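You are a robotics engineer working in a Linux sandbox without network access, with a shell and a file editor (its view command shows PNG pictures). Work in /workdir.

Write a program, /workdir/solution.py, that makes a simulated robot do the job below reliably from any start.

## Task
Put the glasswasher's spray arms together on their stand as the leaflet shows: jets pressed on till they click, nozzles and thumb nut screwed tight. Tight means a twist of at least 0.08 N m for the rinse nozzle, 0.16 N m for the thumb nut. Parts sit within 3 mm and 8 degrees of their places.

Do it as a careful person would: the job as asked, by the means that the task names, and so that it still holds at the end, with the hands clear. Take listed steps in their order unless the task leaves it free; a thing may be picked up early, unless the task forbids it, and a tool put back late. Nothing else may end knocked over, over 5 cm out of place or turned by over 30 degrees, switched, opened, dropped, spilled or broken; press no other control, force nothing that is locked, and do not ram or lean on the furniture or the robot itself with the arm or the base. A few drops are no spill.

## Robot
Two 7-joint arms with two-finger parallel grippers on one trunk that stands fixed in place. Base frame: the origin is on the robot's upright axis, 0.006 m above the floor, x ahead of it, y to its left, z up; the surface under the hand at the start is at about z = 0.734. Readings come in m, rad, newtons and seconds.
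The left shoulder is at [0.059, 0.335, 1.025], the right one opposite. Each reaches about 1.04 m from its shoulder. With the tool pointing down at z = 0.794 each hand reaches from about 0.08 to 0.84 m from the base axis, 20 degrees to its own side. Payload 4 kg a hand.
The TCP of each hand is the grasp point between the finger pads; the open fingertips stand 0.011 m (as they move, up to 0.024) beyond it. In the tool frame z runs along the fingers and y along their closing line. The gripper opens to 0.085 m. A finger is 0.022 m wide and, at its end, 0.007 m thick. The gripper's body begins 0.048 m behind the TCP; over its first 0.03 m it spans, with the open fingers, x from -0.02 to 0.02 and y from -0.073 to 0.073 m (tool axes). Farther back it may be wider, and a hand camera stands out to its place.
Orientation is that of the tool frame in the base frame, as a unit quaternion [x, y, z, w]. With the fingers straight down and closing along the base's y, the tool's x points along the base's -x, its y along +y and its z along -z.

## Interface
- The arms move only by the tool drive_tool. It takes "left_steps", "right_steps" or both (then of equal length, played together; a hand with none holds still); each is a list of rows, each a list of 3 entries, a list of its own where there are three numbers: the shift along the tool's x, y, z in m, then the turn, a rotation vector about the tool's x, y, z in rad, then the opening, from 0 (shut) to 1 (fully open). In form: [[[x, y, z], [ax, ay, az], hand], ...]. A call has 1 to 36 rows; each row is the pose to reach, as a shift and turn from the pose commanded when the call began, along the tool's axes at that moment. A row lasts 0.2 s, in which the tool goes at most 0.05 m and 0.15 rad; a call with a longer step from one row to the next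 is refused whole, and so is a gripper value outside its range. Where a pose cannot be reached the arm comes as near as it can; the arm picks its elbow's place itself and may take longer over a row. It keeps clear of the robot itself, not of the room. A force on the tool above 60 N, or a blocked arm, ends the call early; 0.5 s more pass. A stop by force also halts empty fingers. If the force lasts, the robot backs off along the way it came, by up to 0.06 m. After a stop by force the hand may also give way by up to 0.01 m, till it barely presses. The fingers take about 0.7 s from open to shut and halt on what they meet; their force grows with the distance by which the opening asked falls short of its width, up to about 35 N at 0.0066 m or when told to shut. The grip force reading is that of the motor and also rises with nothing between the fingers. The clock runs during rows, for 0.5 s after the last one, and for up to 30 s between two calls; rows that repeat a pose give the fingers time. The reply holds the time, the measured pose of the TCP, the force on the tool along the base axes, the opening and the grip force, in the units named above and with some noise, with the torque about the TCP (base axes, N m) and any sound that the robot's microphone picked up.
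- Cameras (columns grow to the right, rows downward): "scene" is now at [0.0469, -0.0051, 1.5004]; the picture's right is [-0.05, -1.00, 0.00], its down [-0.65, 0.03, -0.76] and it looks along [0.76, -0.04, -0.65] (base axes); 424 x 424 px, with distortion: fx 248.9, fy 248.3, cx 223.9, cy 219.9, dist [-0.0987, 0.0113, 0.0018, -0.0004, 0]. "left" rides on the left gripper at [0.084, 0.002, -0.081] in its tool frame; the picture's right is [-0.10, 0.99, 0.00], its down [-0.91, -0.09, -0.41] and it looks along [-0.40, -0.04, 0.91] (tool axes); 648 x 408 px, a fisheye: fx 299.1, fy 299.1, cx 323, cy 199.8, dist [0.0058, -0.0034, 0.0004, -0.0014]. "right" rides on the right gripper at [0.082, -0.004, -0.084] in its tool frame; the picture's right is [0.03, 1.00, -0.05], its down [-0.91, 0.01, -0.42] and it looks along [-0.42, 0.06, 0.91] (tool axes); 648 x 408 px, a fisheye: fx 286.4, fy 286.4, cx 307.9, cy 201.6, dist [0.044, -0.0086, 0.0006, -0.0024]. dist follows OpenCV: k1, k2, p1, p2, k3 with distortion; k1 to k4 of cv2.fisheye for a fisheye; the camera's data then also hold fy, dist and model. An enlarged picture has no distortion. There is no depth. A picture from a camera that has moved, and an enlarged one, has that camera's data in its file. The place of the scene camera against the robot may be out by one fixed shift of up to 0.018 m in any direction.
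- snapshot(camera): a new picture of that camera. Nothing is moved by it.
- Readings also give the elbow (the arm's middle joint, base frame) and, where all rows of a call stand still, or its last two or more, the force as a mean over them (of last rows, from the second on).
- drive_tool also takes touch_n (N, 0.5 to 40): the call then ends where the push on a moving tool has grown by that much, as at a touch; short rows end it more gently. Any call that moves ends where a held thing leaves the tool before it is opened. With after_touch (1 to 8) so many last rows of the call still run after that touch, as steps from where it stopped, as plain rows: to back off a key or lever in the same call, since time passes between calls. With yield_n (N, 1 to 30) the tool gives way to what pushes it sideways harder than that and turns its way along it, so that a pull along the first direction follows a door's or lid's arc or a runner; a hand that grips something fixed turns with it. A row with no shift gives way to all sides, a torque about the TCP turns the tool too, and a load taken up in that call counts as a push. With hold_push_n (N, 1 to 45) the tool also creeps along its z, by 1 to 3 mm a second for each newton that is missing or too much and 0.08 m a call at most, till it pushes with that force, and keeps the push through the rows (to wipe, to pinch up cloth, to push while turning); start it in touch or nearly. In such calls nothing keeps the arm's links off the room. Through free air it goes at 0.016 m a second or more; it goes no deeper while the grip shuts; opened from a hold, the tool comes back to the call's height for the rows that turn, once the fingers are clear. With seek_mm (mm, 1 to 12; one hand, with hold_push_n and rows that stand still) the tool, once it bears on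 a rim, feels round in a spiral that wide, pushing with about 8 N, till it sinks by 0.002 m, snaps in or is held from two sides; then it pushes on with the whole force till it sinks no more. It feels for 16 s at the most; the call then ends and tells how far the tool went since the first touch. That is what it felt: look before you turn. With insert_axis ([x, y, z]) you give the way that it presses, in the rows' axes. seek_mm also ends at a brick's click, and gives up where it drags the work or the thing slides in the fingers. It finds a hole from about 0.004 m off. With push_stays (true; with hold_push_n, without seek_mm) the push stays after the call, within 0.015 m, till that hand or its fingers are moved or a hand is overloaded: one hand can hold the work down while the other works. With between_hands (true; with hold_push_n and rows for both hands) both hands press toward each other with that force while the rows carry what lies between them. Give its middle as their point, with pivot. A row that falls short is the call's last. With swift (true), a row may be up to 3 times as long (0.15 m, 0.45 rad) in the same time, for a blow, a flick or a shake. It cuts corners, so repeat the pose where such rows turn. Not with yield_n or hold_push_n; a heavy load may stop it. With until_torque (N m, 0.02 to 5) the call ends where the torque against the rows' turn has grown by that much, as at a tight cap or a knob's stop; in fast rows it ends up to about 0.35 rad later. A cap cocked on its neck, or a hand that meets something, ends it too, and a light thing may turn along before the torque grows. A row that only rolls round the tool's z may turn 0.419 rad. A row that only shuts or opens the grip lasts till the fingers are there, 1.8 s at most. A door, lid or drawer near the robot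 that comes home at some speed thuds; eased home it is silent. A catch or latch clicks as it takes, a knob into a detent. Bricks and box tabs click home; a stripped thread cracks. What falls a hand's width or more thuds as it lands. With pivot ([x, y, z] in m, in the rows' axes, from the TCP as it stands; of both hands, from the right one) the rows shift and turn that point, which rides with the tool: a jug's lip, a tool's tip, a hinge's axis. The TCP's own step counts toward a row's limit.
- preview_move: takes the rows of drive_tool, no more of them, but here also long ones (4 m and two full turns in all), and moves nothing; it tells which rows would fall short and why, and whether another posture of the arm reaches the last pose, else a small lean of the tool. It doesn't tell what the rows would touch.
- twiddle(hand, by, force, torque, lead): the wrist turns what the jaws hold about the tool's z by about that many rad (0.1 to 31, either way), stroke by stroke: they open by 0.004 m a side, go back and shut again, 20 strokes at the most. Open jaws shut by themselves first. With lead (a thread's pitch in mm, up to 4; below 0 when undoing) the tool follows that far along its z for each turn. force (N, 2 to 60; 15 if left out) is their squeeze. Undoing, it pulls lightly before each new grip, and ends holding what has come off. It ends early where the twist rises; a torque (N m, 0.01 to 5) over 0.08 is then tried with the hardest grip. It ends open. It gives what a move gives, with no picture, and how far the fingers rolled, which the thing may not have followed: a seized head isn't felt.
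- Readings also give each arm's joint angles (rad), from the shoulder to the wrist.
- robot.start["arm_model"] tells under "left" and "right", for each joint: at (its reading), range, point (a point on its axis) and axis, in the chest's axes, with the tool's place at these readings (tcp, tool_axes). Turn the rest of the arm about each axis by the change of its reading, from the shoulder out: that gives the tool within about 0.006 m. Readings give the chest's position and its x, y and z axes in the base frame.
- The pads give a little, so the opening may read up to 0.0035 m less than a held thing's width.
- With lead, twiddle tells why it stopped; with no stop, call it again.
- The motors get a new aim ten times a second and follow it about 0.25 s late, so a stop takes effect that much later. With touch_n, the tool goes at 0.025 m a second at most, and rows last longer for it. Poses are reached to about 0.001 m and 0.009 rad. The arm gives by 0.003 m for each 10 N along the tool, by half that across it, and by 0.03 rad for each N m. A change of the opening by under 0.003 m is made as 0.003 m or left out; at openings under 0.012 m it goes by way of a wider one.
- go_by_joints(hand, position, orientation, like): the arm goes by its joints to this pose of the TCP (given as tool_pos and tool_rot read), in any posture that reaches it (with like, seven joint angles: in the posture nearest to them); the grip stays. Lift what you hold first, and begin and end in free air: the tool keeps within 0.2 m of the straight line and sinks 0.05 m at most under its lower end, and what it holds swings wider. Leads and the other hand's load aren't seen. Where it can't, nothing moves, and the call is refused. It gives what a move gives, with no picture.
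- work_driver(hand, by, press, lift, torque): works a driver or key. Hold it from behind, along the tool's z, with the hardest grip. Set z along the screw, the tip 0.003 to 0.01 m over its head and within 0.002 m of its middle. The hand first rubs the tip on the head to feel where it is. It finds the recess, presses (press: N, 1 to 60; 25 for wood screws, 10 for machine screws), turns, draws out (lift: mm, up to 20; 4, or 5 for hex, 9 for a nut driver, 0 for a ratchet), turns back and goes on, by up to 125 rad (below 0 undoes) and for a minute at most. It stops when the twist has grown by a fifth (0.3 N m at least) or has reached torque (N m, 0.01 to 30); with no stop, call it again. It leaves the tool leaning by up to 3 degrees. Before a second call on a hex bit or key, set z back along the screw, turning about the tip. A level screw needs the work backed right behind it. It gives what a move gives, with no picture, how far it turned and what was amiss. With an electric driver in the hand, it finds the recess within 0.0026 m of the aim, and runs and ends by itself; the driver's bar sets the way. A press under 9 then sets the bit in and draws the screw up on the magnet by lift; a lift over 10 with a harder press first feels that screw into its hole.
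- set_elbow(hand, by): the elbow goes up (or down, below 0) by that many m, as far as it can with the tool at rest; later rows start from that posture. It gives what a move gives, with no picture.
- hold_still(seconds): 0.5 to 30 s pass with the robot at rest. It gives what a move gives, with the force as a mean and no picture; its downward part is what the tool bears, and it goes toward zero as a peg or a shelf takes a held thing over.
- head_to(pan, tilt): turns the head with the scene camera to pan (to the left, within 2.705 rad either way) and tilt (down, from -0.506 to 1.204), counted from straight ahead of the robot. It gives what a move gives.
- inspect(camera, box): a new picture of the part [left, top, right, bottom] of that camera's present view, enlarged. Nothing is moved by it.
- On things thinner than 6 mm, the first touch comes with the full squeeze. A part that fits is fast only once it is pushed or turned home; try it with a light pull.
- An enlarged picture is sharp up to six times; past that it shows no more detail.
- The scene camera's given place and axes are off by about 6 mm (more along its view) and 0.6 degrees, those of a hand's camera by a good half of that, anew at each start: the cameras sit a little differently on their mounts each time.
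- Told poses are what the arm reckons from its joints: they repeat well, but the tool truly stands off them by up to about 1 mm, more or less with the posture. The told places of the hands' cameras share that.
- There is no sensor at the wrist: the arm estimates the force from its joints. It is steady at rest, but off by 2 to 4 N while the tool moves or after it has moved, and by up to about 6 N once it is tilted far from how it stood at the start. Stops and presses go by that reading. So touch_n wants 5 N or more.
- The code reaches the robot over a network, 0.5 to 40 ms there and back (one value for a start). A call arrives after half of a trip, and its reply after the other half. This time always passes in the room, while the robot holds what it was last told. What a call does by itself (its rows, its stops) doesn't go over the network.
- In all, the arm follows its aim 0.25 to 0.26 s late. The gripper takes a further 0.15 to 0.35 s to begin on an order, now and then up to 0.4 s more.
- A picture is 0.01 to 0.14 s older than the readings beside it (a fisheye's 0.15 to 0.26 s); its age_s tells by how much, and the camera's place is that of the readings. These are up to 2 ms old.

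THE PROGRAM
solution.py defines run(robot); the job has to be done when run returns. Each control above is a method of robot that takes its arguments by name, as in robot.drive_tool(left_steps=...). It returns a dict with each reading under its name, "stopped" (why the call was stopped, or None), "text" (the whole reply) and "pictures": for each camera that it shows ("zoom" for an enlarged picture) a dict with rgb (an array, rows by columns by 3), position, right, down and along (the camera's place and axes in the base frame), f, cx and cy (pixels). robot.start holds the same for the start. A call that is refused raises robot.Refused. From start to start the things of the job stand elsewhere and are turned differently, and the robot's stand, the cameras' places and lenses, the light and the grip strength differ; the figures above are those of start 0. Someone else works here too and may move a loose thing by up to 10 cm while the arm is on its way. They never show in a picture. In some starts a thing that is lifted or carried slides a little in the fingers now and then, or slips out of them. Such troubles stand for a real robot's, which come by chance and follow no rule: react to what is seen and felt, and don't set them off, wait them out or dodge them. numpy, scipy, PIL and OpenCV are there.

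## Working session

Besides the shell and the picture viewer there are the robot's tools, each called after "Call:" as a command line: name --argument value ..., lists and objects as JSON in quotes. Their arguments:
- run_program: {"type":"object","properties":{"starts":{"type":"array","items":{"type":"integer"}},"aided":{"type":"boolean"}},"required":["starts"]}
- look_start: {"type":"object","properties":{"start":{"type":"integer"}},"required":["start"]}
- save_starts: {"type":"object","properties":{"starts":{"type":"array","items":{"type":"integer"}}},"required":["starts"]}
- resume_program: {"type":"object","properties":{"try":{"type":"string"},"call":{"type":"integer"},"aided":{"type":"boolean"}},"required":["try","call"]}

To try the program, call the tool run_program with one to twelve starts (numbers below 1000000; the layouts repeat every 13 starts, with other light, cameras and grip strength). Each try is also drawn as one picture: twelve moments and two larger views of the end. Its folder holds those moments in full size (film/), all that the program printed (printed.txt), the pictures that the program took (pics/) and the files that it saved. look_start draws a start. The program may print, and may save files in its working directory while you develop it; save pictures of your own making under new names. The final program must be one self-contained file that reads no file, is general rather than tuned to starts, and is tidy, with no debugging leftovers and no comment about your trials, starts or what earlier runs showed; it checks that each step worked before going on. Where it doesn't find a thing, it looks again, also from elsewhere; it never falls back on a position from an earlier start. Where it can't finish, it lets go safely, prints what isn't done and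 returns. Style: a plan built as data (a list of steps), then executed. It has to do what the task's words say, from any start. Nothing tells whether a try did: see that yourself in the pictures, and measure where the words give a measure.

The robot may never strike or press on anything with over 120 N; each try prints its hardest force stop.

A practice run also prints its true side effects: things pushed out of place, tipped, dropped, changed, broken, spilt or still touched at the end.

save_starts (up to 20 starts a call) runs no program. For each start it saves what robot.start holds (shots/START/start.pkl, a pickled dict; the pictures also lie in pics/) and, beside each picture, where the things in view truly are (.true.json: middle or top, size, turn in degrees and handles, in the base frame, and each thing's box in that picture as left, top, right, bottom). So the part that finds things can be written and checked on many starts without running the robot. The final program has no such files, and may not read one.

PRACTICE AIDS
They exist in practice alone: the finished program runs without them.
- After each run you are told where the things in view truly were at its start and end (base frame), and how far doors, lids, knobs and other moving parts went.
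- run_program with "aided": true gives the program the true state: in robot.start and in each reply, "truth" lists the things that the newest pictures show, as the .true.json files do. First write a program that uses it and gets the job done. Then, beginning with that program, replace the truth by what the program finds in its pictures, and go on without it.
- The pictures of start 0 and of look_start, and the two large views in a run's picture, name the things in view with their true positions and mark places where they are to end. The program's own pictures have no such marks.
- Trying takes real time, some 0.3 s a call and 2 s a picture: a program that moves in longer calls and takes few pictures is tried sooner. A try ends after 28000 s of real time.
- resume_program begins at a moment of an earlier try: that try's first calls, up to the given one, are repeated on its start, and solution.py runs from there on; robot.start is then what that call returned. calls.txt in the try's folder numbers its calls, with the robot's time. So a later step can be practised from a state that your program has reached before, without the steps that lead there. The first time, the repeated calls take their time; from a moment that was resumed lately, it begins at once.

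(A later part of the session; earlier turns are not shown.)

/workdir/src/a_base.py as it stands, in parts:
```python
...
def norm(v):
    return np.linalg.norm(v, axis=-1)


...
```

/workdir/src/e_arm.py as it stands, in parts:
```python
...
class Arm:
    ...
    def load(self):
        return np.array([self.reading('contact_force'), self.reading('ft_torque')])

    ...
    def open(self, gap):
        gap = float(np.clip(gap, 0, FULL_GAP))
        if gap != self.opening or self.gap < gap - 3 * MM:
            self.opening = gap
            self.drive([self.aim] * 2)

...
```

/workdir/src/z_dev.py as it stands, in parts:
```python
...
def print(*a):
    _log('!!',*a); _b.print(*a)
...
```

Call:
run_program --starts '[15,17,19,20,21,22,24,25]' --aided true

```text
start 15: the program ran to its end; ended at 1430 s after 695 calls; force stops 0; side effects: none; picture: runs/038_start15/film.png
truly, at the start (base frame, m): spindle stand middle [0.699, -0.029, 0.809], turned -96.0 degrees; bearing bush middle [0.786, -0.261, 0.751], turned 75.0 degrees; wash arm middle [0.677, 0.295, 0.758], turned -180.0 degrees; spacer sleeve middle [0.78, -0.196, 0.759], turned 161.0 degrees; rinse arm middle [0.757, -0.384, 0.755], turned -162.0 degrees; bearing bush middle [0.644, -0.327, 0.751], turned 173.0 degrees; wash jet middle [0.732, 0.211, 0.753], turned -114.0 degrees; wash jet middle [0.664, 0.201, 0.753], turned -167.0 degrees; wash jet middle [0.658, 0.124, 0.753], turned 74.0 degrees; wash jet middle [0.755, 0.113, 0.753], turned -55.0 degrees; rinse nozzle middle [0.693, -0.198, 0.755], turned 6.0 degrees; rinse nozzle middle [0.719, -0.267, 0.755], turned 52.0 degrees; thumb nut middle [0.614, -0.203, 0.754], turned 109.0 degrees; parts tray middle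 [0.694, 0.22, 0.747], turned -94.0 degrees; parts tray middle [0.753, -0.29, 0.747], turned -79.0 degrees
truly, at the end (base frame, m): spindle stand middle [0.699, -0.029, 0.809], turned -96.0 degrees; bearing bush middle [0.699, -0.029, 0.858], turned 104.0 degrees; wash arm middle [0.699, -0.029, 0.789], turned 83.0 degrees; spacer sleeve middle [0.699, -0.029, 0.815], turned 172.0 degrees; rinse arm middle [0.699, -0.029, 0.842], turned 176.0 degrees; bearing bush middle [0.699, -0.029, 0.768], turned -164.0 degrees; wash jet middle [0.707, 0.036, 0.804], turned -145.0 degrees; wash jet middle [0.684, -0.151, 0.804], turned 164.0 degrees; wash jet middle [0.691, -0.095, 0.804], turned 4.0 degrees; wash jet middle [0.714, 0.092, 0.804], turned -68.0 degrees; rinse nozzle middle [0.602, -0.023, 0.856], turned -78.0 degrees; rinse nozzle middle [0.796, -0.036, 0.856], turned 43.0 degrees; thumb nut middle [0.699, -0.029, 0.877], turned 96.0 degrees
calibrate the hand cameras: the wash arm is not where it was seen
The spray arms are assembled.

start 17: the program ran to its end; ended at 585 s after 568 calls; force stops 0; side effects: spray bush on the floor; picture: runs/038_start17/film.png
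truly, at the start (base frame, m): spindle stand middle [0.687, -0.054, 0.795], turned -105.0 degrees; bearing bush middle [0.606, -0.309, 0.741], turned -108.0 degrees; wash arm middle [0.651, 0.363, 0.747], turned 168.0 degrees; spacer sleeve middle [0.782, -0.233, 0.748], turned -94.0 degrees; rinse arm middle [0.696, -0.418, 0.745], turned -172.0 degrees; bearing bush middle [0.79, -0.322, 0.741], turned 117.0 degrees; wash jet middle [0.729, 0.288, 0.743], turned 176.0 degrees; wash jet middle [0.644, 0.277, 0.743], turned -27.0 degrees; wash jet middle [0.704, -0.23, 0.743], turned 47.0 degrees; wash jet middle [0.651, 0.243, 0.743], turned 158.0 degrees; rinse nozzle middle [0.702, -0.318, 0.744], turned -124.0 degrees; rinse nozzle middle [0.755, 0.237, 0.744], turned -82.0 degrees; thumb nut middle [0.596, -0.231, 0.744], turned -4.0 degrees; parts tray middle [0.672, 0.312, 0.737], turned -81.0 degrees; parts tray middle [0.719, -0.333, 0.737], turned -92.0 degrees
truly, at the end (base frame, m): spindle stand middle [0.687, -0.054, 0.795], turned -105.0 degrees; bearing bush middle [0.471, -0.474, -0.003], turned -174.0 degrees; wash arm middle [0.651, 0.363, 0.747], turned 168.0 degrees; spacer sleeve middle [0.782, -0.233, 0.748], turned -94.0 degrees; rinse arm middle [0.696, -0.418, 0.745], turned -172.0 degrees; bearing bush middle [0.79, -0.322, 0.741], turned 117.0 degrees; wash jet middle [0.729, 0.288, 0.743], turned 176.0 degrees; wash jet middle [0.644, 0.277, 0.743], turned -27.0 degrees; wash jet middle [0.704, -0.23, 0.743], turned 47.0 degrees; wash jet middle [0.651, 0.243, 0.743], turned 158.0 degrees; rinse nozzle middle [0.702, -0.318, 0.744], turned -124.0 degrees; rinse nozzle middle [0.755, 0.237, 0.744], turned -82.0 degrees; thumb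 nut middle [0.596, -0.231, 0.744], turned -4.0 degrees; parts tray middle [0.672, 0.312, 0.737], turned -81.0 degrees
put on the lower bush: the bush is not to be seen on its seat
put on the lower bush: not found: bush
put on the lower bush: not found: bush
put on the lower bush: not found: bush
put on the lower bush: not found: bush
put on the lower bush: not found: bush
put on the lower bush: not found: bush
Not done: put on the lower bush; put on the wash arm; click on jet 1; click on jet 2; click on jet 3; click on jet 4; put on the sleeve; put on the rinse arm; put on nozzle 1; put on nozzle 2; screw nozzle 1 tight; screw nozzle 2 tight; put on the upper bush; put on the thumb nut; screw the thumb nut tight; set the arms as the leaflet shows

start 19: the program ran to its end; ended at 1385 s after 691 calls; force stops 0; side effects: none; picture: runs/038_start19/film.png
truly, at the start (base frame, m): spindle stand middle [0.721, -0.096, 0.812], turned -104.0 degrees; bearing bush middle [0.608, -0.265, 0.755], turned 136.0 degrees; wash arm middle [0.745, 0.321, 0.761], turned 177.0 degrees; spacer sleeve middle [0.779, -0.279, 0.763], turned 143.0 degrees; rinse arm middle [0.702, -0.455, 0.759], turned -17.0 degrees; bearing bush middle [0.574, -0.344, 0.755], turned 22.0 degrees; wash jet middle [0.776, 0.183, 0.757], turned 38.0 degrees; wash jet middle [0.68, 0.204, 0.757], turned 150.0 degrees; wash jet middle [0.648, 0.143, 0.757], turned -47.0 degrees; wash jet middle [0.79, 0.132, 0.757], turned -93.0 degrees; rinse nozzle middle [0.652, -0.301, 0.758], turned 34.0 degrees; rinse nozzle middle [0.667, -0.366, 0.758], turned -19.0 degrees; thumb nut middle [0.734, -0.371, 0.758], turned 137.0 degrees; parts tray middle [0.731, 0.22, 0.751],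 turned -101.0 degrees; parts tray middle [0.695, -0.382, 0.751], turned -97.0 degrees
truly, at the end (base frame, m): spindle stand middle [0.721, -0.096, 0.812], turned -104.0 degrees; bearing bush middle [0.721, -0.097, 0.859], turned 78.0 degrees; wash arm middle [0.721, -0.097, 0.792], turned 76.0 degrees; spacer sleeve middle [0.721, -0.097, 0.818], turned 144.0 degrees; rinse arm middle [0.721, -0.097, 0.844], turned -15.0 degrees; bearing bush middle [0.721, -0.096, 0.772], turned 70.0 degrees; wash jet middle [0.737, -0.034, 0.807], turned 10.0 degrees; wash jet middle [0.705, -0.159, 0.807], turned 147.0 degrees; wash jet middle [0.692, -0.212, 0.807], turned -75.0 degrees; wash jet middle [0.75, 0.019, 0.807], turned -77.0 degrees; rinse nozzle middle [0.812, -0.12, 0.857], turned 0.0 degrees; rinse nozzle middle [0.63, -0.073, 0.857], turned -82.0 degrees; thumb nut middle [0.721, -0.096, 0.878], turned 2.0 degrees
The spray arms are assembled.

start 20: the program ran to its end; ended at 1584 s after 764 calls; force stops 0; side effects: none; picture: runs/038_start20/film.png
truly, at the start (base frame, m): spindle stand middle [0.725, -0.052, 0.813], turned -127.0 degrees; bearing bush middle [0.593, -0.318, 0.752], turned 69.0 degrees; wash arm middle [0.654, 0.292, 0.759], turned 14.0 degrees; spacer sleeve middle [0.749, -0.329, 0.761], turned 24.0 degrees; rinse arm middle [0.706, -0.442, 0.756], turned -170.0 degrees; bearing bush middle [0.613, -0.408, 0.752], turned 134.0 degrees; wash jet middle [0.751, 0.182, 0.754], turned -77.0 degrees; wash jet middle [0.637, 0.196, 0.754], turned 175.0 degrees; wash jet middle [0.67, 0.144, 0.754], turned -168.0 degrees; wash jet middle [0.752, 0.136, 0.754], turned 82.0 degrees; rinse nozzle middle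 [0.657, -0.314, 0.756], turned -36.0 degrees; rinse nozzle middle [0.673, -0.393, 0.756], turned -6.0 degrees; thumb nut middle [0.755, -0.387, 0.755], turned -107.0 degrees; parts tray middle [0.684, 0.206, 0.748], turned -71.0 degrees; parts tray middle [0.711, -0.389, 0.748], turned -87.0 degrees
truly, at the end (base frame, m): spindle stand middle [0.726, -0.052, 0.813], turned -127.0 degrees; wash arm middle [0.726, -0.052, 0.792], turned 52.0 degrees; spacer sleeve middle [0.725, -0.052, 0.82], turned 82.0 degrees; rinse arm middle [0.725, -0.052, 0.847], turned 140.0 degrees; bearing bush middle [0.726, -0.052, 0.865], turned -177.0 degrees; wash jet middle [0.768, 0.004, 0.808], turned -112.0 degrees; wash jet middle [0.647, -0.153, 0.808], turned 39.0 degrees; wash jet middle [0.804, 0.05, 0.808], turned -173.0 degrees; wash jet middle [0.683, -0.107, 0.808], turned 125.0 degrees; rinse nozzle middle [0.803, -0.117, 0.862], turned -44.0 degrees; rinse nozzle middle [0.647, 0.013, 0.862], turned 61.0 degrees; thumb nut middle [0.726, -0.052, 0.884], turned 54.0 degrees
The spray arms are assembled.

start 21: the program ran to its end; ended at 1303 s after 638 calls; force stops 0; side effects: none; picture: runs/038_start21/film.png
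truly, at the start (base frame, m): spindle stand middle [0.632, -0.458, 0.816], turned -121.0 degrees; bearing bush middle [0.326, -0.554, 0.76], turned 180.0 degrees; wash arm middle [0.834, -0.162, 0.766], turned 146.0 degrees; spacer sleeve middle [0.446, -0.627, 0.768], turned 122.0 degrees; rinse arm middle [0.318, -0.724, 0.764], turned 162.0 degrees; bearing bush middle [0.405, -0.698, 0.76], turned 115.0 degrees; wash jet middle [0.805, -0.271, 0.762], turned -43.0 degrees; wash jet middle [0.348, -0.643, 0.762], turned 55.0 degrees; wash jet middle [0.377, -0.572, 0.762], turned -118.0 degrees; wash jet middle [0.78, -0.297, 0.762], turned -126.0 degrees; rinse nozzle middle [0.68, -0.254, 0.763], turned 3.0 degrees; rinse nozzle middle [0.748, -0.17, 0.763], turned 153.0 degrees; thumb nut middle [0.281, -0.606, 0.763], turned -39.0 degrees; parts tray middle [0.375, -0.667, 0.756], turned -125.0 degrees; glasswasher arm set leaflet middle [0.682, -0.808, 0.882], turned -126.0 degrees; parts tray middle [0.781, -0.209, 0.756], turned -132.0 degrees
truly, at the end (base frame, m): spindle stand middle [0.632, -0.458, 0.816], turned -121.0 degrees; bearing bush middle [0.632, -0.458, 0.862], turned -148.0 degrees; wash arm middle [0.632, -0.458, 0.797], turned -121.0 degrees; spacer sleeve middle [0.631, -0.458, 0.821], turned 138.0 degrees; rinse arm middle [0.632, -0.458, 0.847], turned 149.0 degrees; bearing bush middle [0.631, -0.458, 0.777], turned 131.0 degrees; wash jet middle [0.571, -0.558, 0.811], turned -106.0 degrees; wash jet middle [0.693, -0.358, 0.811], turned 101.0 degrees; wash jet middle [0.665, -0.404, 0.811], turned -87.0 degrees; wash jet middle [0.599, -0.512, 0.811], turned -142.0 degrees; rinse nozzle middle [0.711, -0.506, 0.86], turned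 -91.0 degrees; rinse nozzle middle [0.552, -0.411, 0.86], turned 89.0 degrees; thumb nut middle [0.632, -0.458, 0.88], turned -151.0 degrees; parts tray middle [0.375, -0.667, 0.756], turned -125.0 degrees
put on the rinse arm: no hand can get at the part
put on the rinse arm: no hand can get at the part
The spray arms are assembled.

start 22: the program ran to its end; ended at 542 s after 421 calls; force stops 0; side effects: none; picture: runs/038_start22/film.png
truly, at the start (base frame, m): spindle stand middle [0.568, -0.441, 0.808], turned -153.0 degrees; bearing bush middle [0.308, -0.529, 0.75], turned -92.0 degrees; wash arm middle [0.836, -0.176, 0.757], turned 126.0 degrees; spacer sleeve middle [0.421, -0.673, 0.758], turned 140.0 degrees; rinse arm middle [0.277, -0.725, 0.754], turned 141.0 degrees; bearing bush middle [0.248, -0.599, 0.75], turned 55.0 degrees; wash jet middle [0.835, -0.283, 0.752], turned -44.0 degrees; wash jet middle [0.761, -0.234, 0.752], turned -30.0 degrees; wash jet middle [0.759, -0.307, 0.752], turned 161.0 degrees; rinse nozzle middle [0.347, -0.596, 0.754], turned -46.0 degrees; rinse nozzle middle [0.338, -0.653, 0.754], turned 2.0 degrees; thumb nut middle [0.373, -0.692, 0.753], turned 158.0 degrees; parts tray middle [0.334, -0.679, 0.746], turned -131.0 degrees
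truly, at the end (base frame, m): spindle stand middle [0.568, -0.441, 0.808], turned -153.0 degrees; bearing bush middle [0.308, -0.529, 0.75], turned -92.0 degrees; wash arm middle [0.836, -0.176, 0.757], turned 126.0 degrees; spacer sleeve middle [0.421, -0.673, 0.758], turned 140.0 degrees; rinse arm middle [0.277, -0.725, 0.754], turned 141.0 degrees; bearing bush middle [0.568, -0.441, 0.767], turned -115.0 degrees; wash jet middle [0.835, -0.283, 0.752], turned -44.0 degrees; wash jet middle [0.761, -0.234, 0.752], turned -30.0 degrees; wash jet middle [0.713, -0.27, 0.752], turned -96.0 degrees; wash jet middle [0.759, -0.307, 0.752], turned 161.0 degrees; rinse nozzle middle [0.347, -0.596, 0.754], turned -46.0 degrees; rinse nozzle middle [0.338, -0.653, 0.754], turned 2.0 degrees; thumb nut middle [0.373, -0.692, 0.753], turned 158.0 degrees; parts tray middle [0.334, -0.679, 0.746], turned -131.0 degrees
put on the wash arm: the fingers shut to 0 mm on something 51 mm wide
put on the wash arm: the fingers shut to 0 mm on something 51 mm wide
put on the wash arm: the fingers shut to 0 mm on something 51 mm wide
put on the wash arm: the fingers shut to 0 mm on something 51 mm wide
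put on the wash arm: the fingers shut to 0 mm on something 51 mm wide
put on the wash arm: the fingers shut to 0 mm on something 51 mm wide
put on the wash arm: the fingers shut to 0 mm on something 51 mm wide
Not done: put on the wash arm; click on jet 1; click on jet 2; click on jet 3; click on jet 4; put on the sleeve; put on the rinse arm; put on nozzle 1; put on nozzle 2; screw nozzle 1 tight; screw nozzle 2 tight; put on the upper bush; put on the thumb nut; screw the thumb nut tight; set the arms as the leaflet shows

start 24: the program ran to its end; ended at 882 s after 521 calls; force stops 7, the hardest at 85 N; side effects: none; picture: runs/038_start24/film.png
truly, at the start (base frame, m): spindle stand middle [0.707, -0.096, 0.811], turned -95.0 degrees; bearing bush middle [0.519, -0.38, 0.755], turned -100.0 degrees; wash arm middle [0.699, 0.233, 0.761], turned -20.0 degrees; spacer sleeve middle [0.681, -0.335, 0.763], turned -3.0 degrees; rinse arm middle [0.625, -0.508, 0.759], turned -177.0 degrees; bearing bush middle [0.671, -0.412, 0.755], turned 157.0 degrees; wash jet middle [0.742, 0.148, 0.757], turned 22.0 degrees; wash jet middle [0.667, 0.168, 0.757], turned 156.0 degrees; wash jet middle [0.633, -0.415, 0.757], turned -41.0 degrees; wash jet middle [0.657, 0.092, 0.757], turned 106.0 degrees; rinse nozzle middle [0.609, -0.331, 0.758], turned -129.0 degrees; rinse nozzle middle [0.767, 0.048, 0.758], turned 165.0 degrees; thumb nut middle [0.539, -0.425, 0.758], turned 59.0 degrees; parts tray middle [0.635, -0.435, 0.751], turned -86.0 degrees; parts tray middle [0.711, 0.158, 0.751], turned -93.0 degrees
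truly, at the end (base frame, m): spindle stand middle [0.704, -0.092, 0.811], turned -98.0 degrees; bearing bush middle [0.704, -0.092, 0.772], turned -29.0 degrees; wash arm middle [0.704, -0.092, 0.792], turned -93.0 degrees; spacer sleeve middle [0.704, -0.093, 0.817], turned 34.0 degrees; rinse arm middle [0.703, -0.092, 0.843], turned -144.0 degrees; bearing bush middle [0.671, -0.412, 0.755], turned 157.0 degrees; wash jet middle [0.71, 0.026, 0.806], turned 19.0 degrees; wash jet middle [0.707, -0.028, 0.806], turned 136.0 degrees; wash jet middle [0.698, -0.211, 0.806], turned -27.0 degrees; wash jet middle [0.701, -0.156, 0.806], turned 100.0 degrees; rinse nozzle middle [0.779, -0.036, 0.861], turned -100.0 degrees; rinse nozzle middle [0.628, -0.148, 0.861], turned 154.0 degrees; thumb nut middle [0.539, -0.425, 0.758], turned 59.0 degrees; parts tray middle [0.635, -0.435, 0.751], turned -86.0 degrees
put on nozzle 1: the nozzle is no longer between the fingers
put on nozzle 2: the nozzle is not to be seen on its seat
put on nozzle 2: the stand is not where it was seen
put on nozzle 2: the left arm was stopped: stopped in row 13 (left hand): the force on the tool passed its limit at 80 N (the readings are from after the stop); the commanded pose is now the measured one
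put on nozzle 2: the left arm was stopped: stopped in row 11 (left hand): the force on the tool passed its limit at 78 N (the readings are from after the stop); the commanded pose is now the measured one
put on nozzle 2: the left arm was stopped: stopped in row 11 (left hand): the force on the tool passed its limit at 85 N (the readings are from after the stop); the commanded pose is now the measured one
put on nozzle 2: the left arm was stopped: stopped in row 11 (left hand): the force on the tool passed its limit at 81 N (the readings are from after the stop); the commanded pose is now the measured one
put on nozzle 2: the left arm was stopped: stopped in row 11 (left hand): the force on the tool passed its limit at 79 N (the readings are from after the stop); the commanded pose is now the measured one
take the hands clear: the left arm was stopped: stopped in row 11 (left hand): the force on the tool passed its limit at 80 N (the readings are from after the stop); the commanded pose is now the measured one
take the hands clear: the left arm was stopped: stopped in row 11 (left hand): the force on the tool passed its limit at 74 N (the readings are from after the stop); the commanded pose is now the measured one
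take the hands clear: the nozzle is no longer between the fingers
Not done: put on nozzle 2; screw nozzle 1 tight; screw nozzle 2 tight; put on the upper bush; put on the thumb nut; screw the thumb nut tight; set the arms as the leaflet shows

start 25: the program ran to its end; ended at 1346 s after 648 calls; force stops 0; side effects: none; picture: runs/038_start25/film.png
truly, at the start (base frame, m): spindle stand middle [0.72, -0.136, 0.804], turned -116.0 degrees; bearing bush middle [0.558, -0.362, 0.747], turned 103.0 degrees; wash arm middle [0.7, 0.218, 0.754], turned -167.0 degrees; spacer sleeve middle [0.757, -0.325, 0.755], turned -144.0 degrees; rinse arm middle [0.624, -0.499, 0.751], turned -3.0 degrees; bearing bush middle [0.713, -0.409, 0.747], turned -29.0 degrees; wash jet middle [0.646, -0.326, 0.749], turned 116.0 degrees; wash jet middle [0.663, 0.111, 0.749], turned 62.0 degrees; wash jet middle [0.627, -0.381, 0.749], turned 14.0 degrees; wash jet middle [0.784, 0.041, 0.749], turned 170.0 degrees; rinse nozzle middle [0.784, 0.143, 0.751], turned -112.0 degrees; rinse nozzle middle [0.693, 0.068, 0.751], turned -49.0 degrees; thumb nut middle [0.545, -0.303, 0.75], turned 155.0 degrees; parts tray middle [0.662, -0.407, 0.743], turned -103.0 degrees; parts tray middle [0.728, 0.135, 0.743], turned -88.0 degrees
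truly, at the end (base frame, m): spindle stand middle [0.72, -0.136, 0.804], turned -116.0 degrees; bearing bush middle [0.72, -0.136, 0.764], turned 153.0 degrees; wash arm middle [0.72, -0.136, 0.785], turned -117.0 degrees; spacer sleeve middle [0.72, -0.136, 0.81], turned -100.0 degrees; rinse arm middle [0.72, -0.137, 0.836], turned -29.0 degrees; bearing bush middle [0.72, -0.136, 0.852], turned -25.0 degrees; wash jet middle [0.75, -0.078, 0.799], turned 148.0 degrees; wash jet middle [0.69, -0.193, 0.799], turned 28.0 degrees; wash jet middle [0.775, -0.029, 0.799], turned 18.0 degrees; wash jet middle [0.665, -0.242, 0.799], turned 145.0 degrees; rinse nozzle middle [0.637, -0.091, 0.85], turned 127.0 degrees; rinse nozzle middle [0.803, -0.182, 0.85], turned -180.0 degrees; thumb nut middle [0.72, -0.136, 0.87], turned 147.0 degrees; parts tray middle [0.662, -0.407, 0.743], turned -103.0 degrees
calibrate the hand cameras: the wash arm is not where it was seen
The spray arms are assembled.
```

```bash
cd /workdir && cp -r src old/src_038
cat > tmp/xl.sh <<'E'
#!/bin/bash
# xl.sh run from-call to-call [width]
sed 's/q3=.*ey=[-0-9.]*//; s/drive \(.\) n=[0-9]* /\1 /; s/ n=0//' /workdir/runs/$1/log.txt | awk -v a=$2 -v b=$3 '/^ #/{n=substr($1,2)+0} n>=a&&n<=b' | tr '\n' '~' | sed 's/~   */ /g' | tr '~' '\n' | sed "s/  */ /g; s/, /,/g; s/[(')]//g; s/stopped in row.*asked.*measured one/TOUCH /; s/search [a-z_]* //g; s/ t=[0-9]* p=/ /" | cut -c1-${4:-170}
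E
tmp/xl.sh 038_start17 84 118 220
```

```text
 #84 go_by l [645.0 18.9 1014.8] F=[-1 0 -0] gap=85.1 
 #85 l [645.1 18.9 1014.3] F=[-0 -1 1] gap=85.1 
 #86 inspect [173,8,475,310] candidates None r=20 0.61 0.07 0.07 0.05 0.05 find_stand stand err[-0.0 0.7 -0.3] yaw 1.6 tilt 0.0/0
== 4 put on the lower bush call 86,t 131,cpu 16,wall 139 choose_grasp 6.8 right lean 0.54->0.54 at [-8 0 29] twist -0.04->-0.13 stretch 0.381->0.521 tilt 0.0->0.0 choose_grasp 8.4 right lean 0.66->0.66 at [-9 0 28] twist
 #87 go_by l [339.6 339.7 1030.5] F=[1 -0 1] gap=85.1 
 #88 go_by r [599.2 -309.3 950.1] F=[-1 0 -0] gap=85.1 
 #89 r [598.9 -308.3 790.9] F=[1 -1 0] gap=85.1 
 #90 r [598.7 -308.3 790.7] F=[1 -1 0] gap=42.2 
 #91 inspect [245,207,379,341] [0.89 0.73] check_loose bush err[0.9 -0.1 0.2] tilt 0.0/0
 #92 r [598.7 -309.6 786.9] F=[1 -0 1] gap=42.2 
 #93 r [598.9 -309.6 762.9] F=[2 -1 1] gap=42.2 {touch_n: 8} 
 #94 r [598.7 -309.0 763.9] F=[2 -0 0] gap=28.7 
 #95 r [599.3 -309.1 783.8] F=[1 -0 0] gap=28.7 
 #96 r [658.5 -75.3 906.7] F=[1 -0 -1] gap=28.7 
 #97 inspect [191,137,405,351] [0.81 0.81 0.81 0.80] check_held 0.81 d[-0.1 -0.1 -0.2] r[0.0 -0.0 0.0] bush err[0.3 -0.2 -0.2] tilt 0.1/0 [0.68 0.66] track [687.0 -53.7 730.3] 74.7 stand err[-0.0 0.3 -0.0] yaw -0.3 tilt 
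 #98 r [658.9 -16.1 906.5] F=[-0 0 -1] gap=28.7 
 #99 inspect [239,163,453,377] [0.80 0.80 0.80 0.80] check_held 0.80 d[0.0 0.2 0.1] r[-0.0 0.2 0.0] bush err[-0.2 0.0 -0.2] tilt 0.2/0 sight [686.9 -53.7 859.1] moved [-0.1 -0.0 -0.5]
 #100 r [679.3 -56.1 900.2] F=[1 2 -2] gap=0.0 {heard: thud} stopped in row 7 right hand: the held thing left the tool; the commanded pose is now the
 #101 r [679.2 -55.9 900.3] F=[1 2 -2] gap=42.2 {heard: thud,thud} 
 #102 r [678.8 -55.9 905.7] F=[2 -0 -2] gap=42.2 
 #103 r [678.8 -55.9 905.4] F=[2 -0 -2] gap=85.1 
 #104 r [603.1 58.0 923.3] F=[1 -0 -1] gap=85.1 
 #105 inspect [338,121,518,301] [0.44 0.41] track [687.1 -53.3 730.2] 75.9 stand err[0.1 0.7 -0.2] yaw 0.9 tilt 0.0/0 [0.12 0.11 0.11] heights_on []bush err[-102.9 268.7 14.8] tilt 0.0/0
 #106 r [523.1 18.6 941.6] F=[4 -0 -1] gap=85.1 
 #107 inspect [316,56,486,226] [0.41 0.39] track [687.1 -53.4 730.2] 74.7 stand err[0.1 0.6 -0.2] yaw -0.3 tilt 0.0/0 [0.09 0.08 0.08] heights_on []bush err[-102.9 268.6 14.8] tilt 0.0/0
 #108 r [480.9 -66.2 959.4] F=[2 0 1] gap=85.1 
 #109 inspect [255,11,423,179] [0.36 0.36] track [687.4 -53.4 730.7] 75.3 stand err[0.4 0.6 0.4] yaw 0.3 tilt 0.0/0 [0.08 0.06 0.06] heights_on []bush err[-102.6 268.6 15.4] tilt 0.0/0
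!! put on the lower bush: the bush is not to be seen on its seat
 #110 r [633.2 -74.4 977.5] F=[2 -0 -0] gap=85.1 
 #111 inspect [166,10,454,298] [0.66 0.58] track [686.6 -53.5 730.2] 74.1 stand err[-0.4 0.5 -0.1] yaw -0.9 tilt 0.0/0
 #112 go_by r [662.1 -328.7 1022.2] F=[1 1 0] gap=85.1 
 #113 r [662.2 -328.3 1022.0] F=[1 2 0] gap=85.1 
 #114 snapshot outline_tray [721 -331 745] [333 246]
 #115 inspect [158,0,464,306] candidates white r=15 0.67 0.26 0.21 0.20 0.14
 #116 inspect [392,233,500,341] identify 0.01 bush err[-264.7 -196.5 2.4] tilt 28.6/0 [525 -519 743] | bus.0:.01 bus.5:.01 bus1.6:.00
 #117 inspect [146,229,254,337] identify 0.00 bush err[-250.2 158.3 -4.1] tilt 0.0/0 [540 -164 737] | bus.0:.00 bus.5:.00 bus1.6:.00
 #118 go_by r [339.8 -320.7 1030.1] F=[1 1 -1] gap=85.1 
```

```bash
cd /workdir && python3 - <<'E'
import pickle,glob,numpy as np,re
rec=pickle.load(open('runs/038_start17/rec.pkl','rb'))['rec']
for i in range(99,105):
    print(i,rec[i][2].get('t'),[(t['centre'],t['tilt']) for t in rec[i][2].get('truth',[]) if 'bush' in t['name']])
# all slips so far
for d in sorted(glob.glob('runs/*/rec.pkl')):
    try: rec=pickle.load(open(d,'rb'))['rec']
    except Exception as e: continue
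    t0=None;n=0;T=0;prev=None;path=0
    for i,(nm,kw,e) in enumerate(rec):
        if isinstance(e,str) or nm!='drive_tool': continue
        h='left' if 'left_steps' in kw else 'right'; op=kw[h+'_steps'][-1][2]; p=np.array(e[h+'_tool_pos'])
        if op==0 and t0 is None and e[h+'_finger_gap']>.012 and p[2]<.795: t0=e['t'];g=e[h+'_finger_gap'];p0=prev=p;n+=1;i0=i;path=0;f=e[h+'_gripper_force']
        if t0 is not None:
            path+=np.linalg.norm(p-prev); prev=p
            if 'left the tool' in str(e['stopped']) or (op==0 and e[h+'_finger_gap']<.003): print(d[5:-8],i,'pick',n,'gap %.0f grip %.0f'%(g*1000,f),'calls',i-i0,'dt %.1f'%(e['t']-t0),'path %.2f'%path,'h %.3f'%(p[2]-p0[2]),str(e['stopped'])[:18],len(kw[h+'_steps'])); t0=None
            elif op>0: T+=e['t']-t0; t0=None
    if n>5: print('   ',d[5:-8],'picks',n,end='')
E
```

```text
99 None [([0.667, -0.014, 0.884], 0), ([0.79, -0.322, 0.741], 0)]
100 159.5 [([0.476, 0.083, 0.709], 63), ([0.79, -0.322, 0.741], 0)]
101 161.0 [([0.47, -0.473, -0.002], 3), ([0.79, -0.322, 0.741], 0)]
102 161.9 [([0.471, -0.474, -0.003], 0), ([0.79, -0.322, 0.741], 0)]
103 163.5 [([0.471, -0.474, -0.003], 0), ([0.79, -0.322, 0.741], 0)]
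104 166.7 [([0.471, -0.474, -0.003], 0), ([0.79, -0.322, 0.741], 0)]
    023_start0 picks 7028_start9 487 pick 13 gap 31 grip 46 calls 2 dt 2.7 path 0.07 h 0.043 stopped in row 5 ( 26
    028_start9 picks 15    029_start1 picks 9    029_start10 picks 8    029_start2 picks 10    029_start5 picks 9    029_start7 picks 6030_start11 99 pick 1 gap 32 grip 41 calls 5 dt 8.5 path 0.33 h 0.149 stopped in row 4 ( 7
    030_start11 picks 16    030_start12 picks 19    030_start13 picks 10    030_start2 picks 15030_start3 100 pick 1 gap 32 grip 32 calls 6 dt 9.4 path 0.31 h 0.152 stopped in row 4 ( 4
030_start3 605 pick 15 gap 21 grip 32 calls 1 dt 1.6 path 0.02 h 0.021 stopped in row 4 ( 4
    030_start3 picks 16030_start4 661 pick 15 gap 20 grip 45 calls 1 dt 1.4 path 0.02 h 0.020 stopped in row 4 ( 4
    030_start4 picks 15    030_start5 picks 10030_start6 126 pick 2 gap 29 grip 41 calls 2 dt 2.4 path 0.06 h 0.038 stopped in row 4 ( 9
030_start6 469 pick 12 gap 20 grip 42 calls 2 dt 4.1 path 0.16 h 0.090 stopped in row 11  16
030_start6 546 pick 14 gap 20 grip 41 calls 1 dt 1.3 path 0.02 h 0.020 stopped in row 4 ( 4
    030_start6 picks 16030_start7 128 pick 2 gap 51 grip 39 calls 4 dt 10.7 path 0.37 h 0.169 stopped in row 13  13
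030_start8 332 pick 10 gap 20 grip 31 calls 2 dt 2.9 path 0.07 h 0.042 stopped in row 5 ( 11
    030_start8 picks 11    033_start14 picks 12    033_start16 picks 12033_start18 96 pick 1 gap 29 grip 36 calls 2 dt 3.3 path 0.09 h 0.053 stopped in row 7 ( 27
    033_start18 picks 14    033_start23 picks 12    033_start26 picks 12    038_start15 picks 12038_start17 100 pick 1 gap 29 grip 46 calls 6 dt 10.5 path 0.40 h 0.136 stopped in row 7 ( 7
    038_start19 picks 12    038_start20 picks 14    038_start21 picks 12038_start24 318 pick 9 gap 20 grip 35 calls 1 dt 1.5 path 0.02 h 0.020 stopped in row 4 ( 4
038_start24 518 pick 12 gap 20 grip 35 calls 35 dt 59.2 path 0.50 h 0.108 stopped in row 3 ( 11
    038_start24 picks 12    038_start25 picks 12
```

```bash
cd /workdir && n=$(grep "^== 5" runs/038_start22/log.txt | sed 's/.*call \([0-9]*\).*/\1/'); grep "  calibrate \|make_out_arm [0-9]\|outline_tray" runs/038_start22/log.txt | head -8; tmp/xl.sh 038_start22 $n $((n+16)) 260; grep -h "calibrate [lr]\|!! calib" runs/038*/log.txt
```

```text
    outline_tray [342 -683 755] [298 268]
    calibrate right bush [-1.8 1.9 -9.3] [-0.25 0.05 -0.04] size 1.0135 table 0.7389
    outline_tray [337 -679 754] [306 275]
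    make_out_arm 0.52 rinse arm err[2.1 0.0 -0.1] yaw -0.1 tilt 0.0/0 tilt 0.00
    make_out_arm 0.29 wash arm err[-600.5 -283.8 -4.4] yaw 84.2 tilt 0.0/0 tilt 0.00
    outline_tray [800 -223 754] [305 274]
    make_out_arm 0.60 wash arm err[0.2 3.0 -1.3] yaw -0.1 tilt 0.0/0 tilt 0.00
    outline_tray [336 -678 754] [306 275]
 #82 inspect [237,49,417,229] [0.53 0.51] track [569.1 -438.7 738.7] 26.2 stand err[1.1 2.3 -0.3] yaw -0.8 tilt 0.0/0 [0.54 0.53 0.52] heights_on [0.9]bush err[1.1 2.3 -0.9] tilt 0.0/0
== 5 put on the wash arm call 82,t 157,cpu 14,wall 174 choose_grasp 13.5 right lean 0.66->0.66 at [-8 -1 26] twist -1.05->0.78 stretch 0.714->0.403 tilt 0.0->0.0
 #83 r [447.0 -519.4 958.5] F=[1 -1 2] gap=84.9 
 #84 r [678.9 -304.0 959.0] F=[1 -2 1] gap=84.9 
 #85 go_by r [678.9 -303.6 958.7] F=[0 -2 0] gap=84.9 
 #86 go_by r [679.2 -303.5 959.2] F=[1 -1 -0] gap=84.9 
 #87 go_by r [678.9 -304.2 959.3] F=[-1 -1 -0] gap=84.9 
 #88 go_by r [678.9 -304.4 958.1] F=[1 -1 0] gap=84.9 
 #89 go_by r [679.1 -304.7 959.0] F=[0 -0 -0] gap=84.9 
 #90 go_by r [679.3 -304.5 958.6] F=[1 1 -0] gap=84.9 
 #91 go_by r [679.4 -304.5 958.8] F=[2 -1 -0] gap=84.9 
 #92 go_by r [679.0 -304.6 958.5] F=[2 1 2] gap=84.9 
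 #93 r [727.4 -260.0 958.6] F=[1 -1 -0] gap=84.9 
 #94 r [727.2 -259.7 958.6] F=[1 -1 -1] gap=84.9 
 #95 r [727.2 -259.6 958.6] F=[1 -1 -1] gap=84.9 
 #96 r [727.8 -258.8 958.2] F=[2 -2 -0] gap=84.9 
 #97 r [727.8 -259.2 958.1] F=[2 -1 -0] gap=84.9 
 #98 r [727.8 -259.1 958.1] F=[2 -2 -0] gap=84.9 
!! calibrate the hand cameras: the wash arm is not where it was seen
    calibrate left wash arm [-0.1 3.5 -0.0] [-0.22 -0.11 -0.01] size 1.0236 table 0.7394
    calibrate right bush [-1.5 3.8 1.9] [0.17 0.05 -0.03] size 1.0236 table 0.7394
    calibrate left wash arm [-2.2 0.1 -2.8] [-0.05 -0.05 0.01] size 0.9508 table 0.7302
    calibrate right bush [2.6 0.0 -5.4] [-0.19 -0.02 0.00] size 0.9508 table 0.7302
    calibrate left jet [-1.3 -2.1 1.0] [-0.28 0.10 0.01] size 1.0088 table 0.7424
    calibrate right bush [1.3 4.9 -0.8] [-0.11 0.06 -0.03] size 1.0088 table 0.7424
    calibrate left wash arm [4.3 2.8 -4.6] [-0.04 0.21 -0.01] size 1.0704 table 0.7405
    calibrate right bush [2.6 1.2 -1.6] [0.06 0.08 -0.01] size 1.0704 table 0.7405
    calibrate right bush [-2.8 -0.6 -3.0] [0.19 -0.30 0.02] size 0.9824 table 0.7492
    calibrate right bush [-1.8 1.9 -9.3] [-0.25 0.05 -0.04] size 1.0135 table 0.7389
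    calibrate left wash arm [3.7 3.3 1.1] [0.32 0.23 -0.00] size 0.9899 table 0.7430
    calibrate right bush [2.0 3.4 -7.5] [-0.25 -0.16 -0.00] size 0.9899 table 0.7430
!! calibrate the hand cameras: the wash arm is not where it was seen
    calibrate left wash arm [2.3 1.1 -8.4] [-0.17 -0.01 -0.00] size 0.9948 table 0.7362
    calibrate right bush [0.8 -2.8 4.0] [0.05 0.16 -0.00] size 0.9948 table 0.7362
```

```bash
cd /workdir && ls && ls runs | tail -20 && wc -l src/*.py
```

```text
build.py
old
pics
runs
shots
solution.py
src
start0
tmp
031_start10
032_start10
033_start14
033_start16
033_start18
033_start23
033_start25
033_start26
034_start7
035_start7
036_start7
037_start7
038_start15
038_start17
038_start19
038_start20
038_start21
038_start22
038_start24
038_start25
   124 src/a_base.py
   165 src/b_shapes.py
   139 src/c_kit.py
   216 src/d_vision.py
   313 src/e_arm.py
   257 src/f_bench.py
   399 src/g_moves.py
   502 src/h_job.py
    51 src/i_plan.py
   122 src/z_dev.py
  2288 total
```

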